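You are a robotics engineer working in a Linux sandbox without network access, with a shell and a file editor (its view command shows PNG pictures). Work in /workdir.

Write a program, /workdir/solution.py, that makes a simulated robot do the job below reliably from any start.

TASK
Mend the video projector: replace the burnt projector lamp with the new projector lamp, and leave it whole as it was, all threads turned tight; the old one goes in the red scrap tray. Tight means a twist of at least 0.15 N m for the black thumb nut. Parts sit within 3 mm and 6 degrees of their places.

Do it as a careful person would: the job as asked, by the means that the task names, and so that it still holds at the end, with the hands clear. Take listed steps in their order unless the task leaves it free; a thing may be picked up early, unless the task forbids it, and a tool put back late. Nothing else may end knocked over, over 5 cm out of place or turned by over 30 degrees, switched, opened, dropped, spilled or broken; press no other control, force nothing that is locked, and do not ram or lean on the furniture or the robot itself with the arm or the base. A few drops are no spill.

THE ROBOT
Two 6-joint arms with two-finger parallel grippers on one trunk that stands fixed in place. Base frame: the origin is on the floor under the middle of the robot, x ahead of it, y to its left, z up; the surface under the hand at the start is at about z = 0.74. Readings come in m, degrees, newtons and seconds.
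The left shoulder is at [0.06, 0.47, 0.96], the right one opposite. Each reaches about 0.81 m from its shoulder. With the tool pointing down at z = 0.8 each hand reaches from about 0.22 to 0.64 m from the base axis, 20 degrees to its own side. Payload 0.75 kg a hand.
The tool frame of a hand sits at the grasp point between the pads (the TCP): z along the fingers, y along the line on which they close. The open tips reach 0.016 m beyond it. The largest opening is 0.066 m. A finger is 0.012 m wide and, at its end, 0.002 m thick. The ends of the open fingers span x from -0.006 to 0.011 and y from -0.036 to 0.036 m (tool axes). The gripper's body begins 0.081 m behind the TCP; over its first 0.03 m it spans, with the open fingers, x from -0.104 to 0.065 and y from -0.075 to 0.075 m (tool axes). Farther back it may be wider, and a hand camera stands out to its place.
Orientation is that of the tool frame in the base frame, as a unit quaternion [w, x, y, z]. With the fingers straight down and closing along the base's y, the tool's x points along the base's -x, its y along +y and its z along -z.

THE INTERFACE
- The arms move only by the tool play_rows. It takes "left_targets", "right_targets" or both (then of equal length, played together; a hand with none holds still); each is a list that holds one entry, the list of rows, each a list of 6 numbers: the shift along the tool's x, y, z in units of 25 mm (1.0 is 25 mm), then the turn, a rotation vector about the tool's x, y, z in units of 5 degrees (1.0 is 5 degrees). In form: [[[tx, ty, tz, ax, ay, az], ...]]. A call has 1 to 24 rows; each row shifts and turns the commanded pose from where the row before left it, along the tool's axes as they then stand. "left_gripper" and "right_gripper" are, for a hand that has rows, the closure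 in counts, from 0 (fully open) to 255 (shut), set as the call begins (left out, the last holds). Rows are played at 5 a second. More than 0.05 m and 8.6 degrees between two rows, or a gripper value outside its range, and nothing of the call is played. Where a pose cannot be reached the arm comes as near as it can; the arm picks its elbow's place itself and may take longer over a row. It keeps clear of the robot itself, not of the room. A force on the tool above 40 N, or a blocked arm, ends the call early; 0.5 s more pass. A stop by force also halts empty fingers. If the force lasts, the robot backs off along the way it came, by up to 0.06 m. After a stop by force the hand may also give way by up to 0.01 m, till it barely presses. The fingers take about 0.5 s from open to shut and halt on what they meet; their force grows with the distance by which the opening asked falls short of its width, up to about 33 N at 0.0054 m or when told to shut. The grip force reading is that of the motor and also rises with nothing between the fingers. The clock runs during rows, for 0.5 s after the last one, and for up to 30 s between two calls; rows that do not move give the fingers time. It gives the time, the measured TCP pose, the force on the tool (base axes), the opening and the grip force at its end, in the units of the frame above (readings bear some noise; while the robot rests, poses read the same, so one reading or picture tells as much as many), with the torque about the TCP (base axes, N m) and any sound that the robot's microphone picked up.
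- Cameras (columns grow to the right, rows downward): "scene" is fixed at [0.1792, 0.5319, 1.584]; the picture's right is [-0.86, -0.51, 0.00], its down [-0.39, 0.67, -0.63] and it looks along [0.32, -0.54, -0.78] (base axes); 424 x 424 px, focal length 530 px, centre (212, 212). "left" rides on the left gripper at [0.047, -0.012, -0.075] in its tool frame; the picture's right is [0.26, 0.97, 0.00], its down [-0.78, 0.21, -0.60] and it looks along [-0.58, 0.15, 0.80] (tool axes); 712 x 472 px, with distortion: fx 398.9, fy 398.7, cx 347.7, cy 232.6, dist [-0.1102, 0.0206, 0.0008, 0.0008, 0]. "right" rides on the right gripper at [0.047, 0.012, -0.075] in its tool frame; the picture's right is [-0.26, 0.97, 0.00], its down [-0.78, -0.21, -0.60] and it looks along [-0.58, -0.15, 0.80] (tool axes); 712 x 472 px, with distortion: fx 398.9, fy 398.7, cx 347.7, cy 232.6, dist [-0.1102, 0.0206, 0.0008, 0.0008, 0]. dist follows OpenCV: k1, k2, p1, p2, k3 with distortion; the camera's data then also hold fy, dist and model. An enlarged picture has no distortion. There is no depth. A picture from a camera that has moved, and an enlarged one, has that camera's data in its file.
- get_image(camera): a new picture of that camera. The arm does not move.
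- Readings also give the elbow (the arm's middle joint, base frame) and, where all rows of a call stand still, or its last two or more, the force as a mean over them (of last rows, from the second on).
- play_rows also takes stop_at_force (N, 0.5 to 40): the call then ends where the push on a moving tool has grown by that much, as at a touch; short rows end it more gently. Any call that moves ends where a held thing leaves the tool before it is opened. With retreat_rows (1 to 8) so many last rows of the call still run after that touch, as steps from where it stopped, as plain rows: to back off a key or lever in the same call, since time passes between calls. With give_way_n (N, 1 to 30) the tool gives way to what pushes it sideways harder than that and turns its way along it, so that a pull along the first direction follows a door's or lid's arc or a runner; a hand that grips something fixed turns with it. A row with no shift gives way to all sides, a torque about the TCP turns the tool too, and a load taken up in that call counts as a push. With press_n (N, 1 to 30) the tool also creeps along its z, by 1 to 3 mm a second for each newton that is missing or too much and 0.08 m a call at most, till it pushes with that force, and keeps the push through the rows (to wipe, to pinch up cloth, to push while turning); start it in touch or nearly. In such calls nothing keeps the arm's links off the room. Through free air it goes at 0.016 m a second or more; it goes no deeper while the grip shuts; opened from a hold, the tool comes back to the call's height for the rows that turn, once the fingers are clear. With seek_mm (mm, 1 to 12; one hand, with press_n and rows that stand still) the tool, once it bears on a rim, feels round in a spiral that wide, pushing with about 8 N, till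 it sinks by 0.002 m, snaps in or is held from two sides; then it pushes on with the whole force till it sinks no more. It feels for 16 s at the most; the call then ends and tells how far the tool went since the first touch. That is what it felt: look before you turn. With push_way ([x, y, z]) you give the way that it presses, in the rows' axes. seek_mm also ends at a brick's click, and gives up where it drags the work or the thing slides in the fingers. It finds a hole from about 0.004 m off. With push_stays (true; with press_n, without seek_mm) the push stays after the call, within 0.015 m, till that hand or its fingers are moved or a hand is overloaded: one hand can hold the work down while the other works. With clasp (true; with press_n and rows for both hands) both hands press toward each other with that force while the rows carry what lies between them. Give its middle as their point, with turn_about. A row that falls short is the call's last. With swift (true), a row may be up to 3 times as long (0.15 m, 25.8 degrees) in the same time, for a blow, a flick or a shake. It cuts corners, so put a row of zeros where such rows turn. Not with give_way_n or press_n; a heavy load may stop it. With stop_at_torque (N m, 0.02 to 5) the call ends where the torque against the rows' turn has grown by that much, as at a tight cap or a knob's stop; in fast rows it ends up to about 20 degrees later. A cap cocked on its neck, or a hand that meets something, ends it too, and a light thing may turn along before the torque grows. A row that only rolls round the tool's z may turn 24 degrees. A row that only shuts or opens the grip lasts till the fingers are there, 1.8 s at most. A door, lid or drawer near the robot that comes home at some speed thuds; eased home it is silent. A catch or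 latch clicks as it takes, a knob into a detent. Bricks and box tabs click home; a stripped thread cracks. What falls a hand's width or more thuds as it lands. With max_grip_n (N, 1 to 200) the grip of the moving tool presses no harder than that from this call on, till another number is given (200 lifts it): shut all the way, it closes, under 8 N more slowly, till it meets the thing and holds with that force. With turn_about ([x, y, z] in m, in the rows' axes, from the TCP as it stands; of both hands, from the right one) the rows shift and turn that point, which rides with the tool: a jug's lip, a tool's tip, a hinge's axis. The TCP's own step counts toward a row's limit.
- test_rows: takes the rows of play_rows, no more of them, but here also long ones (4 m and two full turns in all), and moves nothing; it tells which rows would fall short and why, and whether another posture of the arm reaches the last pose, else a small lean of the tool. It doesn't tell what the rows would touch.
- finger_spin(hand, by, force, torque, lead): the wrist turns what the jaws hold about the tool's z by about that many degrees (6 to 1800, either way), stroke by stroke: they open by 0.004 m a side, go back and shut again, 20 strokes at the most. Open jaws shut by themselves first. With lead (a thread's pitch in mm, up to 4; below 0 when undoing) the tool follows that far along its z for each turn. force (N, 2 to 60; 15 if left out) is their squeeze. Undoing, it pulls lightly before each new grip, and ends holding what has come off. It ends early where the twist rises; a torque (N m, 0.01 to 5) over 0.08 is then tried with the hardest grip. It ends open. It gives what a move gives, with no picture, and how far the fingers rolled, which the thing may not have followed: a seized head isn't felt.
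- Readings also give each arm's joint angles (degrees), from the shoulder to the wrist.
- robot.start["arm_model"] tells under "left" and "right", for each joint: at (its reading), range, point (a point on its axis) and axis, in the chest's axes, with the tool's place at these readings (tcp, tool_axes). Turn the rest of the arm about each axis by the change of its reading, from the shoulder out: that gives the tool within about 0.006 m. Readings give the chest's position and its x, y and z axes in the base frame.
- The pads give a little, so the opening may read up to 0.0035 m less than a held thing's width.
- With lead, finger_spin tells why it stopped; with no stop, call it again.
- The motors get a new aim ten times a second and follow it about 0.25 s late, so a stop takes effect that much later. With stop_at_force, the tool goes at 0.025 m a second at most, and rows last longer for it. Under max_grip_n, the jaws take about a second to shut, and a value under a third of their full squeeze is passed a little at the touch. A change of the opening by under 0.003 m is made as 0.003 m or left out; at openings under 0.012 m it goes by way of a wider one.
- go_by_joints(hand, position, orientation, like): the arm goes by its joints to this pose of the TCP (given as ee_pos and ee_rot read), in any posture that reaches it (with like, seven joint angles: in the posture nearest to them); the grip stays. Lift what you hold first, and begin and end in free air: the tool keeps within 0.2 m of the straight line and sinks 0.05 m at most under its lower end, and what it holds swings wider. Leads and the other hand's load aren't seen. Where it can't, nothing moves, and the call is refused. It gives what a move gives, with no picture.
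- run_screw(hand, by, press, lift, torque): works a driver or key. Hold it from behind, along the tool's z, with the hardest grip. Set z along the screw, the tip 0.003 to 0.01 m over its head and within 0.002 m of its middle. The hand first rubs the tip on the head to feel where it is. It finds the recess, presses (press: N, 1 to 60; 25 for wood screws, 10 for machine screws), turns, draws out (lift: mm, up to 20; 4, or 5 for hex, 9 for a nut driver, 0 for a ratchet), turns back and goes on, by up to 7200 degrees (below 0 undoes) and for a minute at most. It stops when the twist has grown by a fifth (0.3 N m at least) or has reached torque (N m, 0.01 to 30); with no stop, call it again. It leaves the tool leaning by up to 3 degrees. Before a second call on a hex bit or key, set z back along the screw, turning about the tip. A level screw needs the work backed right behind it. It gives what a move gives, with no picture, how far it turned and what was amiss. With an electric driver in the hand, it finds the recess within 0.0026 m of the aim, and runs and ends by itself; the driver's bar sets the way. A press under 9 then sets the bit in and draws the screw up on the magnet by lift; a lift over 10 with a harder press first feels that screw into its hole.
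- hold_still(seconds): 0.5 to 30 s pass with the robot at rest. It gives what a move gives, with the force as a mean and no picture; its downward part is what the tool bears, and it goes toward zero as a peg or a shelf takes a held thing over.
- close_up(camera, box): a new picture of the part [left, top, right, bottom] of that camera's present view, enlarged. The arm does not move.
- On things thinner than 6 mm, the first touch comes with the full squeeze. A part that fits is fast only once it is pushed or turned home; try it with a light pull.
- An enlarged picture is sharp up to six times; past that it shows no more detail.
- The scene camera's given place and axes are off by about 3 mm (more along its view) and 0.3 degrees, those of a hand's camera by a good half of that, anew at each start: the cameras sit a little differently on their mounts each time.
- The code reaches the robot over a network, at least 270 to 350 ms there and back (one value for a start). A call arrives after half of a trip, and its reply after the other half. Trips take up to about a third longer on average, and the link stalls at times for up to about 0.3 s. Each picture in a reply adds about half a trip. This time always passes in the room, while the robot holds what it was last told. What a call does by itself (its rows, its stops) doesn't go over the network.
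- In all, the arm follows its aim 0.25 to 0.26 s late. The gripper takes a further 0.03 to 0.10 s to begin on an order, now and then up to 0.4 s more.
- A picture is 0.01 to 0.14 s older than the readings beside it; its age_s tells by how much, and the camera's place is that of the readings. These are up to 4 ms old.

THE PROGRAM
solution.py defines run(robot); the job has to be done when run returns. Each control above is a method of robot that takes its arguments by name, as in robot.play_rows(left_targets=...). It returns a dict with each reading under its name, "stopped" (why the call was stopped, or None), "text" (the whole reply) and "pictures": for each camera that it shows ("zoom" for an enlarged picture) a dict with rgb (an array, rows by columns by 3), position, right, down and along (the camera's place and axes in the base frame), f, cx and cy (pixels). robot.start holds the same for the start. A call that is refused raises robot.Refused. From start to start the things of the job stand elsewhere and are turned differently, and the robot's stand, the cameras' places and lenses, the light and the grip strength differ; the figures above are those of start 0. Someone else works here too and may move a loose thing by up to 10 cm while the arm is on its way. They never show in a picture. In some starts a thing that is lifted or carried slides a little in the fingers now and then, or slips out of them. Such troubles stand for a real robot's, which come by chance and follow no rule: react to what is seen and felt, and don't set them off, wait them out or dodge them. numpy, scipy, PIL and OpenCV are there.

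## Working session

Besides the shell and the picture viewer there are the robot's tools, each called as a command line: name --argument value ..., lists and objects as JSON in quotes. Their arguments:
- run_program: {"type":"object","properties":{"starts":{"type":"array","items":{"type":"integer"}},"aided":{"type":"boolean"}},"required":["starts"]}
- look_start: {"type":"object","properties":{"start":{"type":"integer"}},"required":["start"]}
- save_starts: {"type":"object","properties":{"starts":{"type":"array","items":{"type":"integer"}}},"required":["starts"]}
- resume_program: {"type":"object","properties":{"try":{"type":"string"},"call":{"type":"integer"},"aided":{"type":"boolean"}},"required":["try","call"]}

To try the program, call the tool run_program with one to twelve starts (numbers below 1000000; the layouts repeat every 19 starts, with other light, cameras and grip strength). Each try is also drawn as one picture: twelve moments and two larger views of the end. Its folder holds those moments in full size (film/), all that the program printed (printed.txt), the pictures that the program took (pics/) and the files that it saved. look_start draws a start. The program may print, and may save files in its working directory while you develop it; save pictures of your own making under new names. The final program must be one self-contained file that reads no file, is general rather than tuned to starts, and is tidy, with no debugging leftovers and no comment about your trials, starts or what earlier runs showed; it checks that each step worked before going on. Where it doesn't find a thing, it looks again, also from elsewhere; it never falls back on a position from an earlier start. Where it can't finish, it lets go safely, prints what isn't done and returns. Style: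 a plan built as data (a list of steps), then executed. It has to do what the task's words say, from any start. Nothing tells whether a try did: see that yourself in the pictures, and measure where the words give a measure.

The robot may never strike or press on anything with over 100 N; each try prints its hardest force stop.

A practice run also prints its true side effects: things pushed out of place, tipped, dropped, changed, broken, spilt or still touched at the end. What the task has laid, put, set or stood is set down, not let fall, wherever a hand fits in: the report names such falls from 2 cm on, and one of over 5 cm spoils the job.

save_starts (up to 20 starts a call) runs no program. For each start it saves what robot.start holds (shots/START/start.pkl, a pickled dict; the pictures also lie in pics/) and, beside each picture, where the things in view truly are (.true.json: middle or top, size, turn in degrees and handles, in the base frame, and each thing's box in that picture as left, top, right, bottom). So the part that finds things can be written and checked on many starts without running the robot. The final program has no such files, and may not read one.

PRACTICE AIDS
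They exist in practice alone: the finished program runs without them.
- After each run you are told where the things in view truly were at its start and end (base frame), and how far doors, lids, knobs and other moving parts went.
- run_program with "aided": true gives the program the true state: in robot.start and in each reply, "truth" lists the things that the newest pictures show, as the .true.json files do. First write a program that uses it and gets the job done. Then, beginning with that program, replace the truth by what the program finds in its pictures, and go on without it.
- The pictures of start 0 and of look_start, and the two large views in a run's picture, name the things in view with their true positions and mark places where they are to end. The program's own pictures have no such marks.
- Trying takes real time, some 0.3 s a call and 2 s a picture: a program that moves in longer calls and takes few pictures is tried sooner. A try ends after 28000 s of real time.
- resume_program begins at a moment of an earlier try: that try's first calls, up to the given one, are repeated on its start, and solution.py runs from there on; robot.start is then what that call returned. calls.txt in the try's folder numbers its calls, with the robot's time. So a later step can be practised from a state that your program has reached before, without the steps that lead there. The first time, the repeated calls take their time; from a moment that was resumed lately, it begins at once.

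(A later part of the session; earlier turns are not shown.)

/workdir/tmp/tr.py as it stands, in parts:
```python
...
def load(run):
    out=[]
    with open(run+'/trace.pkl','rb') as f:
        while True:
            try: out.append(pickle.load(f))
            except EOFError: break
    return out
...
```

```bash
cd /workdir && awk '$1>700 && $1<717' runs/034_start349/trace.txt; python3 - <<'EOF'
import cv2,numpy as np
def L(n):
    import pickle
    d=pickle.load(open(f'/workdir/runs/034_start349/v{n:03d}.pkl','rb')); im=cv2.imdecode(d['pic']['rgb'],1)[:,:,::-1]
    return cv2.resize((255*(im/255.)**.7).astype(np.uint8),(474,314))
t=[L(n) for n in (61,62,63,64,65,67)]
cv2.imwrite('/workdir/tmp/o.png',np.vstack([np.hstack(t[:3]),np.hstack(t[3:])]))
EOF
grep -n "get down" -B4 runs/034_start349/log.txt | cut -c1-170 | head -14
for f in $(grep -l "held thing left\|has left the fingers" runs/02[3-9]*/log.txt runs/03*/log.txt); do t=$(grep -m1 "held thing left\|has left the fingers" $f | awk '{print $1}'); echo "$f $t $(awk -v t=$t '$1<=t && /=====/ {s=$0} END {print s}' $f | cut -c14-) | $(awk -v t=$t '$1==t' ${f%log.txt}trace.txt | cut -c8-48) $(grep -m1 -o 'row [0-9]*' $f)"; done
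```

```text
 700.5 r steer<sink<straddle      n 3 z 825.5 off [-0.2  0.7 -0.1][0.2 0.1 0.1] aim-q -0.09 -0.04  0.93  1.03 -0.82 -0.94 F [-1  0  1] w38.1 M-0.06
 701.9 r steer<sink<straddle      n 3 z 822.7 off [-0.5 -0.5 -0.0][0.2 0.1 0.0] aim-q -0.05  0.18  0.53  0.85 -0.46 -0.20 F [0 0 2] w38.1 M0.03
 704.1 r fingers<pick<bring       n 6 z 822.5 off [-0.5 -0.6 -0.2][0.2 0.1 0.0] aim-q -0.05  0.17  0.49  0.85 -0.42 -0.20 F [ 0 -1  4] w11.2 M0.09
 705.6 r move<lift_to<pick        n 3 z 833.6 off [-0.7 -1.9 -4.9][-0.8  0.3 -0.2] aim-q -0.03 -1.56 -0.13  0.86 -0.55 -0.35 F [ 1  1 -4] w11.2 M0.08
 709.7 r move<lift_to<go_over     n14 z 959.6 off [-0.0  0.0  0.0][0.0 0.0 0.0] aim-q  0.17 -1.01  0.22  0.76 -0.65 -0.65 F [ 0  1 -3] w0.0 M0.01
 711.4 r fingers<back_off<attempt n 4 z 959.3 off [-1.5  2.2 -0.3][0.7 0.4 0.1] aim-q  0.17 -0.93  0.05  0.09 -0.06 -0.50 F [3 7 0] w38.1 M-0.03
 713.4 r move<lift_to<rise        n 6 z1007.4 off [-1.1 -0.9  0.1][0.3 0.0 0.3] aim-q  0.16  0.18 -1.19 -0.06  0.65 -0.19 F [-1 -2 -2] w38.1 M-0.04
 714.9 r fingers<rise<back_off    n 2 z1012.0 off [-0.5 -0.8  4.7][ 0.2 -0.2  0.4] aim-q  0.11  0.09 -0.16  0.20 -0.26 -0.15 F [-3 -5 -2] w66.1 M-0.04
 716.3 r move<go_over<travel      n 2 z1012.3 off [ 1.1 -0.8  7.2][ 0.7 -0.2 -0.2] aim-q  0.37  0.24  0.08 -0.10 -0.23  0.30 F [1 0 0] w66.1 M0.07
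291-1196.1 v103 sight r new lamp 0.79/123 0.00/0 0.35/62 0.41/50 0.32/49 0.44/81 0.37/65 0.00/0 0.00/0 OK err [0.6 4.5 0.4][ 1.0 -2.3  1.5] moved [-0.3 -0.1] 0.0
292-1201.3   !! play_rows None ["right hand out of reach, approached as far as the arm can: row 9 (row 9: the arm would meet the robot's body; short by 0.003 m and 0.0 de
293-1232.5   settle False 9 [-0.2 13.5 47.7][5.2 1.7 1.7]
294-1301.4   sink 30 [-10.2  -9.4 202.2][36.5  5.9  5.9] F [0.6, 3.4, 0.4]
295:1301.4 PRINT Trouble: the fingers don't get down at the new lamp.
--
302-1419.5   !! play_rows None ['right hand out of reach, approached as far as the arm can: row 2 (row 2: the arm is stretched; short by 0.03 m and 2.0 degrees)'] 
303-1420.5   !! play_rows None ['right hand out of reach, approached as far as the arm can: row 1 (row 1: the arm is stretched; short by 0.045 m and 5.0 degrees)'] 
304-1421.6   !! play_rows None ['right hand out of reach, approached as far as the arm can: row 1 (row 1: the arm is stretched; short by 0.026 m and 5.0 degrees)'] 
305-1426.7   sink 30 [ -0.3   3.5 394.2][-16.9  -5.6  -0.1] F [-2.0, 11.1, 4.8]
306:1426.7 PRINT Trouble: the fingers don't get down at the new lamp.
runs/023_start195/log.txt 186.8 1 undo ['right nut'] | r roll<stroke<undo         n15 z 877.2 of row 7
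runs/023_start203/log.txt 455.1 5 lay_aside ['cover'] | r move<lift_to<go_over     n 5 z 928.1 of row 5
runs/024_start210/log.txt 674.9 7 scrap ['old lamp'] | r move<move<lift_to        n 6 z 889.6 of row 6
runs/024_start218/log.txt 621.0 5 lay_aside ['cover'] | l move<move<go_over        n12 z 927.7 of row 7
runs/025_start300/log.txt 674.4 8 fit ['new lamp'] | r move<lift_to<go_over     n14 z 884.3 of row 5
runs/025_start304/log.txt 419.9 3 undo ['left nut'] | l roll<stroke<undo         n15 z 875.1 of row 7
runs/025_start308/log.txt 600.1 8 fit ['new lamp'] | l move<lift_to<go_over     n14 z 897.6 of row 7
runs/025_start311/log.txt 208.5 2 lay_aside ['right nut'] | r move<go_over<travel      n 6 z 830.5 of row 4
runs/026_start318/log.txt 1307.3 8 fit ['new lamp'] | r move<lift_to<go_over     n14 z 965.2 of row 14
runs/034_start349/log.txt 709.7 8 fit ['new lamp'] | r move<lift_to<go_over     n14 z 959.6 of row 14
```

View /workdir/tmp/o.png

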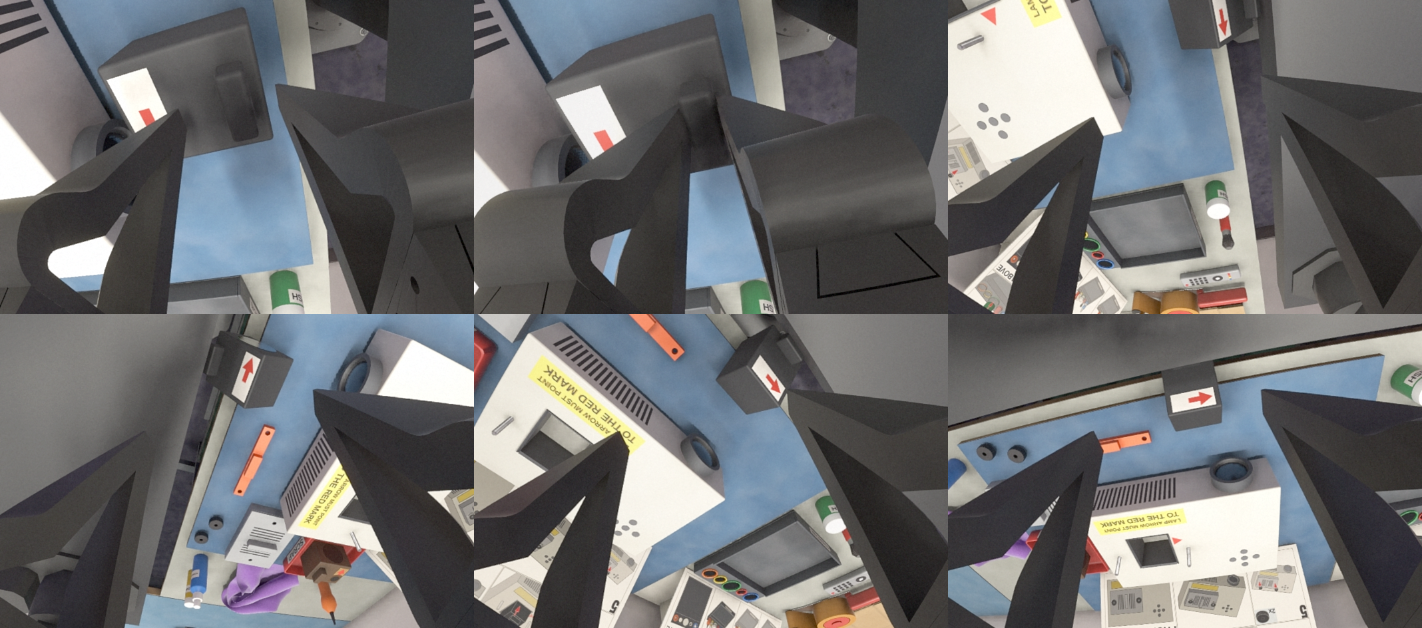

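```bash
cd /workdir && sed -n 285,296p runs/034_start349/log.txt | cut -c1-420; awk '$1>1190 && $1<1250' runs/034_start349/trace.txt | cut -c1-170 | head -24; grep -l "out of reach, appr" runs/0[23]*/log.txt; grep -h -o "row [0-9]*: the arm [a-z' ]*" runs/0[23]*/log.txt | sed 's/row [0-9]*//' | sort | uniq -c
```

```text
1179.3   grip new lamp ('right', 0, 90)
1190.8   !! play_rows None ["right hand out of reach, approached as far as the arm can: row 3 (row 3: the arm would meet the robot's body; short by 0.022 m and 0.0 degrees)"] 
1190.8 v101 sight r new lamp 0.89/159 0.00/0 0.32/64 0.29/48 0.29/60 0.28/41 0.29/59 0.00/0 0.00/0 OK err [0.6 4.5 0.4][ 1.0 -2.3  1.5] moved [5.2 9.2] -0.4
1190.8   grip new lamp ('right', 0, 90)
1193.4 v102 sight r new lamp 0.89/137 0.00/0 0.32/58 0.34/35 0.20/41 0.25/49 0.31/53 0.00/0 0.00/0 OK err [0.6 4.5 0.4][ 1.0 -2.3  1.5] moved [0.2 0.6] 0.1
1196.1   !! play_rows None ["right hand out of reach, approached as far as the arm can: row 3 (row 3: the arm would meet the robot's body; short by 0.006 m and 0.0 degrees)"] 
1196.1 v103 sight r new lamp 0.79/123 0.00/0 0.35/62 0.41/50 0.32/49 0.44/81 0.37/65 0.00/0 0.00/0 OK err [0.6 4.5 0.4][ 1.0 -2.3  1.5] moved [-0.3 -0.1] 0.0
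1201.3   !! play_rows None ["right hand out of reach, approached as far as the arm can: row 9 (row 9: the arm would meet the robot's body; short by 0.003 m and 0.0 degrees)"] 
1232.5   settle False 9 [-0.2 13.5 47.7][5.2 1.7 1.7]
1301.4   sink 30 [-10.2  -9.4 202.2][36.5  5.9  5.9] F [0.6, 3.4, 0.4]
1301.4 PRINT Trouble: the fingers don't get down at the new lamp.
1307.0   grip new lamp ('right', 0, 90)
1190.8 r move<go_over<travel      n 4 z 875.9 off [-2.4  0.6 37.7][ 0.7 -0.4  0.2] aim-q -0.26  4.23  0.65 -0.93 -3.06  3.61 F [-1 -3  9] w65.5 M0.22
1193.4 r move<go_over<travel      n 2 z 879.3 off [-4.5  0.7 32.4][ 0.8 -0.3  0.3] aim-q -0.48  3.62 -0.16 -0.90 -2.47  2.99 F [ 0 -4  1] w66.1 M0.04
1196.1 r move<pick<bring          n 5 z 868.3 off [-4.8  2.4 48.1][ 0.7 -0.1  0.4] aim-q -0.45  5.59  0.04 -1.87 -3.51  5.22 F [ 0 -5  2] w38.1 M0.06
1198.7 r move<settle<straddle     n 2 z 867.0 off [-4.3  3.0 50.1][0.8 0.0 0.3] aim-q -0.35  5.83  0.12 -2.04 -3.53  5.42 F [ 0 -2  2] w38.1 M0.03
1201.3 r steer<settle<straddle    n18 z 866.0 off [-3.7  2.8 42.5][ 1.4 -0.6  0.5] aim-q -1.41 11.15  0.71 -2.80 -6.11  8.57 F [-4  0 11] w37.1 M0.11
1205.8 r steer<settle<straddle    n18 z 865.5 off [-3.8  2.5 42.1][ 2.2 -0.4  0.0] aim-q -2.06 14.55  0.41 -3.56 -8.47 10.77 F [-5 -3 15] w36.7 M0.14
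1210.2 r steer<settle<straddle    n18 z 864.2 off [ 0.8 16.3 40.9][4.8 1.2 1.3] aim-q -1.59 14.31  0.56 -3.92 -7.49 11.01 F [-1 -2 11] w37.1 M0.11
1214.7 r steer<settle<straddle    n18 z 864.4 off [-1.2  9.0 41.5][3.8 0.0 1.1] aim-q -1.76 14.60  0.92 -3.55 -7.61 10.45 F [-1 -2 11] w36.7 M-0.01
1219.1 r steer<settle<straddle    n18 z 865.0 off [-0.7 10.4 41.0][3.9 0.5 1.2] aim-q -1.71 14.60  0.81 -3.90 -7.63 10.87 F [-2  1 11] w37.1 M0.08
1223.6 r steer<settle<straddle    n18 z 864.6 off [-0.1 10.0 40.9][3.8 0.6 1.2] aim-q -1.56 14.64  0.66 -4.17 -7.42 11.03 F [-1  1  9] w37.4 M0.06
1228.0 r steer<settle<straddle    n18 z 865.0 off [-0.6 11.6 42.1][3.7 0.6 1.3] aim-q -1.46 14.58  0.94 -4.61 -7.41 11.45 F [0 0 9] w37.4 M0.05
1232.5 r steer<settle<straddle    n18 z 864.8 off [-0.7 10.7 41.5][3.5 0.2 1.5] aim-q -1.48 14.49  0.98 -4.63 -7.54 11.36 F [0 0 9] w37.4 M0.08
1234.9 r steer<sink<straddle      n 8 z 881.2 off [ 0.6  9.7 30.9][ 2.0 -0.0  1.5] aim-q -1.37 12.58  2.00 -4.55 -7.75 11.28 F [0 3 1] w38.1 M0.10
1237.3 r steer<sink<straddle      n 8 z 893.3 off [ 0.7  7.2 27.0][ 1.0 -0.3  1.8] aim-q -1.33 12.08  2.85 -4.43 -8.28 11.58 F [-1  4  0] w38.1 M0.05
1239.8 r steer<sink<straddle      n 8 z 900.8 off [-0.4  6.2 22.4][ 1.1 -0.1  1.7] aim-q -1.39 11.65  3.52 -4.37 -8.51 11.55 F [0 4 0] w38.1 M0.09
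1242.0 r steer<sink<straddle      n 7 z 905.9 off [-0.3  2.5 18.9][ 0.4 -0.1  1.4] aim-q -1.46 11.45  3.72 -4.38 -8.89 11.36 F [ 1  2 -2] w38.1 M-0.04
1244.3 r steer<sink<straddle      n 7 z 909.8 off [-0.1  2.2 17.6][-0.0 -0.1  1.9] aim-q -1.47 11.41  3.77 -4.59 -8.83 11.94 F [-1  4 -1] w38.1 M0.06
1246.5 r steer<sink<straddle      n 7 z 913.9 off [-0.0  3.1 18.0][-0.1  0.0  1.8] aim-q -1.42 11.26  4.27 -4.88 -9.03 12.23 F [1 4 0] w38.1 M0.06
1248.8 r steer<sink<straddle      n 7 z 916.8 off [ 0.4  1.4 16.9][-0.6 -0.5  2.2] aim-q -1.46 11.27  4.26 -4.65 -8.98 12.36 F [0 4 0] w38.1 M0.05
runs/034_start349/log.txt
      3 : the arm is stretched
      4 : the arm would meet the robot's body
```

```bash
cd /workdir && ls src && wc -l src/*.py && cat src/d_arm.py
```

```text
a_math.py
b_shapes.py
c_vision.py
d_arm.py
e_things.py
f_job.py
g_run.py
y_try.py
z_dev.py
   81 src/a_math.py
  126 src/b_shapes.py
  177 src/c_vision.py
  273 src/d_arm.py
   95 src/e_things.py
  562 src/f_job.py
   10 src/g_run.py
   30 src/y_try.py
   91 src/z_dev.py
 1445 total

# ---------------------------------------------------------------- arms

JOINTS = [0, 1, 3, 4, 5, 6]
FRICTION = np.radians([0.2, 0.55, 0.35, 0.1, 0.1, 0.3])
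WEIGHTLESS = np.array([1, 0, 0, 0, 0, 1], bool)
LEVER = np.array([1, 1, 1, 0.3, 0.3, 0.3])
STRAIGHT = np.radians(30)
WRIST_LIMIT = 163
TOUCH = 5
TCP = np.zeros(3)


class Arm:
    """One arm. Its poses are true ones: the readings, put right by what its camera has shown.

    The joints rest short of their aim, so each aim leads the wanted angle by the joint's friction
    and by what the readings have shown to be missing.
    """

    def __init__(self, bot, side):
        self.bot, self.side = bot, side
        start = bot.robot.start
        model = start["arm_model"][side]
        chest = pose(start["chest position"], nearest_rotation(start["chest axes"]))
        self.zero = np.radians(model["at"])[JOINTS]
        self.limits = np.radians(model["range"])[JOINTS]
        self.points = apply(chest, model["point"])[JOINTS]
        self.axes = unit(np.array(model["axis"]) @ chest[:3, :3].T)[JOINTS]
        self.tool = chest @ pose(model["tcp"], nearest_rotation(model["tool_axes"]))
        self.roll_sign = np.sign(self.axes[5] @ self.tool[:3, 2])
        self.sent, self.q = self.reading(), self.joints()
        self.home = pose((0.33, np.sign(self.points[0][1]) * 0.42, 1.02)) @ DOWN
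        self.error, self.lead, self.sense = np.zeros((3, 6))
        self.sighted, self.aligned, self.load = None, False, None
        self.mount, self.calibrated = inverse(self.reading()) @ camera_of(start["pictures"][side]), False
        self.calibrate(start["pictures"][side])

    def calibrate(self, picture):
        """Find the camera's true place on the hand from how it sees the open fingers."""
        shape, view = jaws(self.get("grip_width"), np.sign(self.mount[1, 3])), View(picture, self.mount)
        seen, share, _ = view.find(shape, np.eye(4), self.mount, (3, 3, 5, 0.2, 0.2, 0.2), 36, 0)
        if share > 0.6:
            self.mount, self.calibrated = inverse(seen) @ self.mount, True

    # ------------------------------------------------------------ kinematics

    def forward(self, q):
        """Tool pose as read, and its Jacobian."""
        T, axes, points = np.eye(4), [], []
        for axis, point, angle in zip(self.axes, self.points, q - self.zero):
            axes.append(T[:3, :3] @ axis)
            points.append(apply(T, point))
            R = cv2.Rodrigues(axis * angle)[0]
            T = T @ pose(point - R @ point, R)
        T = T @ self.tool
        return T, np.vstack([np.cross(axes, T[:3, 3] - np.array(points)).T, np.array(axes).T])

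    def solve(self, T, q, straight=STRAIGHT):
        """Joint angles near q for the read pose T; the tool leans where the elbow would get too straight."""
        q, weights = q.copy(), LEVER ** 2.7
        for _ in range(50):
            now, J = self.forward(q)
            J, miss = J * weights[:, None], gap(now, T) * weights
            step = np.linalg.solve(J.T @ J + 1e-9 * np.eye(6), J.T @ miss)
            if q[2] + step[2] < straight:
                bend = max(straight - q[2], -0.3)
                step = np.insert(np.linalg.lstsq(np.delete(J, 2, 1), miss - J[:, 2] * bend, rcond=None)[0], 2, bend)
            q += step / max(1, np.abs(step).max() / 0.3)
            if np.abs(step).max() < 1e-5:
                break
        return q

    def get(self, name):
        return self.bot.state[f"{self.side}_{name}"]

    def reading(self):
        return pose(self.get("ee_pos"), Rotation.from_quat(np.roll(self.get("ee_rot"), -1)).as_matrix())

    def joints(self):
        return self.solve(self.reading(), np.radians(self.get("joint angles"))[JOINTS], 0.1)

    def outward(self, T):
        """The turn from straight ahead to the direction in which a pose lies from the shoulder."""
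        x, y = T[:2, 3] - self.points[0][:2]
        return turn("z", np.degrees(np.arctan2(y, x)))

    def distance(self, T):
        return np.linalg.norm(T[:2, 3] - self.points[0][:2])

    def corrected(self, T, way=1):
        """The true pose for a read one, or the other way round. The error swings with the arm."""
        return nudged(T, way * (self.error.reshape(2, 3) @ self.outward(T)[:3, :3].T).ravel())

    def believe(self, T):
        """Take T as the tool's true pose."""
        self.error = (gap(self.reading(), T).reshape(2, 3) @ self.outward(self.reading())[:3, :3]).ravel()

    def at(self):
        return self.corrected(self.reading())

    def goal(self):
        return self.corrected(self.forward(self.q)[0])

    def past(self, T, point):
        """How far a point that rides with the tool is past the place that it has with the tool at T."""
        return apply(self.at(), point) - apply(T, point)

    def joints_for(self, T, near):
        return self.solve(self.corrected(T, -1), near)

    def roll_for(self, T):
        return (yaw_of(self.outward(T)) - yaw_of(T) + 180) % 360 - 180

    def strain(self, T):
        """Degrees by which the pose T takes the joints past their comfortable range."""
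        roll = self.roll_for(T)
        T = T @ turn("z", -roll)
        q = self.joints_for(T, self.joints_for(pose(T[:3, 3]) @ self.outward(T) @ DOWN, self.zero))
        miss = np.linalg.norm(gap(self.corrected(self.forward(q)[0]), T) * LEVER)
        room = np.degrees(np.minimum(q - self.limits[:, 0], self.limits[:, 1] - q)[:5].min())
        return max(38 - np.degrees(q[2]) + 0.6 * miss / MM, 8 - room, abs(roll) - WRIST_LIMIT + 8, 0)

    def wrist(self):
        """Roll of the wrist about the tool's z, in degrees."""
        return np.degrees(self.q[5]) * self.roll_sign

    def twist(self):
        """Torque with which the wrist turns clockwise, its own friction included."""
        return -np.dot(self.get("moment"), self.reading()[:3, 2])

    # ------------------------------------------------------------ motion

    def send(self, aims, closure=None, **options):
        """Play commanded poses as rows; gives the reason of a stop, or None."""
        if closure is not None:
            options[f"{self.side}_gripper"] = int(closure)
        rows = []
        for aim in aims:
            step = untwist(inverse(self.sent) @ aim)
            limit = 23.95 if np.abs(step[:5]).max() < 1e-7 else 8.5
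            count = int(max(np.linalg.norm(step[:3]) / 0.049, np.degrees(np.linalg.norm(step[3:])) / limit)) + 1
            for i in range(count):
                shift = twist(step * i / count)[:3, :3].T @ step[:3]
                rows.append(np.round(np.r_[shift / 0.025, np.degrees(step[3:]) / 5] / count, 6).tolist())
            self.sent = aim
        for first in range(0, len(rows), 24):
            reply = self.bot.call("play_rows", **{f"{self.side}_targets": [rows[first:first + 24]]}, **options)
            if "now the measured" in reply["text"]:
                self.sent = self.reading()
            if reply["stopped"]:
                self.q, self.sense = self.joints(), np.zeros(6)
                return reply["stopped"]
        return None

    def aim(self):
        return self.forward(self.q + self.lead + FRICTION * self.sense)[0]

    def route(self, T, step):
        """Joint angles along a straight line to T, turning the way round that the wrist allows."""
        start = self.goal()
        shift = T[:3, 3] - start[:3, 3]
        short = (yaw_of(T) - yaw_of(start) + 180) % 360 - 180
        for swing in (short, short - 360 * np.sign(short)):
            rest = gap(start, turn("z", -swing) @ T)[3:]
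            angle = np.hypot(swing, np.degrees(np.linalg.norm(rest)))
            count = int(np.ceil(max(np.linalg.norm(shift) / step, angle / 7, 1)))
            path = [self.q]
            for t in np.arange(1, count + 1) / count:
                R = (turn("z", swing * t) @ nudged(start, np.r_[0, 0, 0, rest * t]))[:3, :3]
                path.append(self.joints_for(pose(start[:3, 3] + shift * t, R), path[-1]))
            if abs(np.degrees(path[-1][5])) < WRIST_LIMIT + 14:
                break
        return path[1:]

    def move(self, T, step=0.03, closure=None):
        """Move through free air."""
        path, aims = self.route(T, step), []
        moving = np.ptp([self.q] + path, axis=0) > np.radians(0.3)
        self.lead = np.where(moving & WEIGHTLESS, 0, self.lead)
        for q in path:
            self.q, self.sense = q, np.where(moving, np.sign(q - self.q), self.sense)
            aims.append(self.aim())
        stopped = self.send(aims + aims[-1:], closure)
        if stopped:
            raise Trouble(f"the {self.side} arm was {stopped}")

    def take_stock(self):
        """Go on from where the joints truly are, with the same aim."""
        q = self.joints()
        self.q, self.lead = q, np.clip(self.q + self.lead - q, -0.15, 0.15)

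    def steer(self, T, point=None):
        """One step from where the tool truly is toward T. Given a point that rides with the tool, the wrist alone
        brings it over its place, and the heavy joints only see to the height."""
        self.take_stock()
        now, q = self.at(), self.q
        miss = gap(now, T)
        wanted = self.solve(nudged(self.reading(), miss if point is None else miss * np.eye(6)[2]), q, min(q[2], STRAIGHT))
        if point is not None:
            J = self.forward(q)[1]
            J[:3] += np.cross(J[3:].T, now[:3, :3] @ point).T
            wanted[3:] += np.linalg.solve(J[[0, 1, 5], 3:], np.r_[-self.past(T, point)[:2], miss[5]])
        self.sense = np.where(np.abs(wanted - q) > np.radians(0.1), np.sign(wanted - q), self.sense)
        aims = []
        for t in np.linspace(0, 0.87, int(np.linalg.norm(miss[:3]) / (3 * MM)) + 2)[1:]:
            self.q = q + t * (wanted - q)
            aims.append(self.aim())
        return self.send(aims + aims[-1:])

    def lift_to(self, height):
        """Go straight up to at least this height."""
        for _ in range(5):
            short = height - self.at()[2, 3]
            if short < 0:
                return
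            self.take_stock()
            self.move(up(short + 6 * MM) @ self.at(), 0.01)
        raise Trouble(f"the {self.side} hand doesn't come up")

    def settle(self, T, within, point=TCP):
        """Move to T in free air, and correct until a point that rides with the tool is over its place."""
        if np.linalg.norm(gap(self.at(), T) * LEVER) > 12 * MM:
            self.move(T, 0.008)
        for attempt in range(8):
            miss, turned = -self.past(T, point), np.degrees(gap(self.at(), T)[3:])
            aside, level = np.linalg.norm(miss[:2]), abs(miss[2]) < 3.5 * MM
            rough = attempt < 3 and (aside > 4 * MM or np.linalg.norm(turned[:2]) > 1.5)
            if level and not rough and aside < within and abs(turned[2]) < within / MM:
                return True
            if self.steer(up(-miss[2] * level) @ T, None if rough else point):
                break
        return False

    def sink(self, T, point=TCP, guided=0.0, beyond=0.0):
        """Lower the tool step by step to T, or beyond, until it bears on something. A point is kept over its place
        while it is higher than where something guides it. Gives the height over T at which it came to rest."""
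        limit, lead, height = np.inf, self.lead, np.inf
        for _ in range(30):
            before, height = height, self.at()[2, 3] - T[2, 3]
            push = self.get("force")[2] - limit
            rubbing = 5 * MM < height < min(guided, before - 0.7 * MM) and push < 1.5 * TOUCH
            if push > 0 and not rubbing:
                self.q, self.lead = self.joints(), lead
                break
            if height < 1.2 * MM - beyond:
                break
            self.take_stock()
            lead = lead if push > 0 else self.lead
            to_go = height - guided if height > guided - 3 * MM else height
            step = min(max(0.7 * to_go * (push < 0), 3.2 * MM), 16 * MM, height + beyond + 0.7 * MM)
            if self.steer(up(height - step) @ T, point) if height > guided else self.steer(up(-step) @ self.at()):
                self.lead = lead
                break
            limit = min(limit, np.clip(self.get("force")[2], 1.5, 7) + TOUCH)
        return self.at()[2, 3] - T[2, 3]

    def feel_in(self):
        """Bearing on a rim, feel round in a spiral till the load sinks."""
        self.send([self.sent] * 2, press_n=5, seek_mm=3, push_way=(-self.sent[2, :3]).tolist())

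    def roll(self, end):
        """Turn the wrist alone to an angle."""
        self.sense = np.r_[np.zeros(5), self.sense[5]]
        start, degrees = self.aim(), end - self.wrist()
        turns = np.linspace(0, degrees, int(abs(degrees) / 23.9) + 2)[1:]
        self.q = self.q + np.r_[np.zeros(5), np.radians(degrees) * self.roll_sign]
        self.send([start] + [start @ turn("z", angle) for angle in turns])

    def fingers(self, closure, rows=4, **options):
        """Open or shut the fingers, and once more if a stop has halted them."""
        if self.send([self.aim()] * rows, closure, **options):
            self.send([self.aim()] * rows, closure, **options)
```

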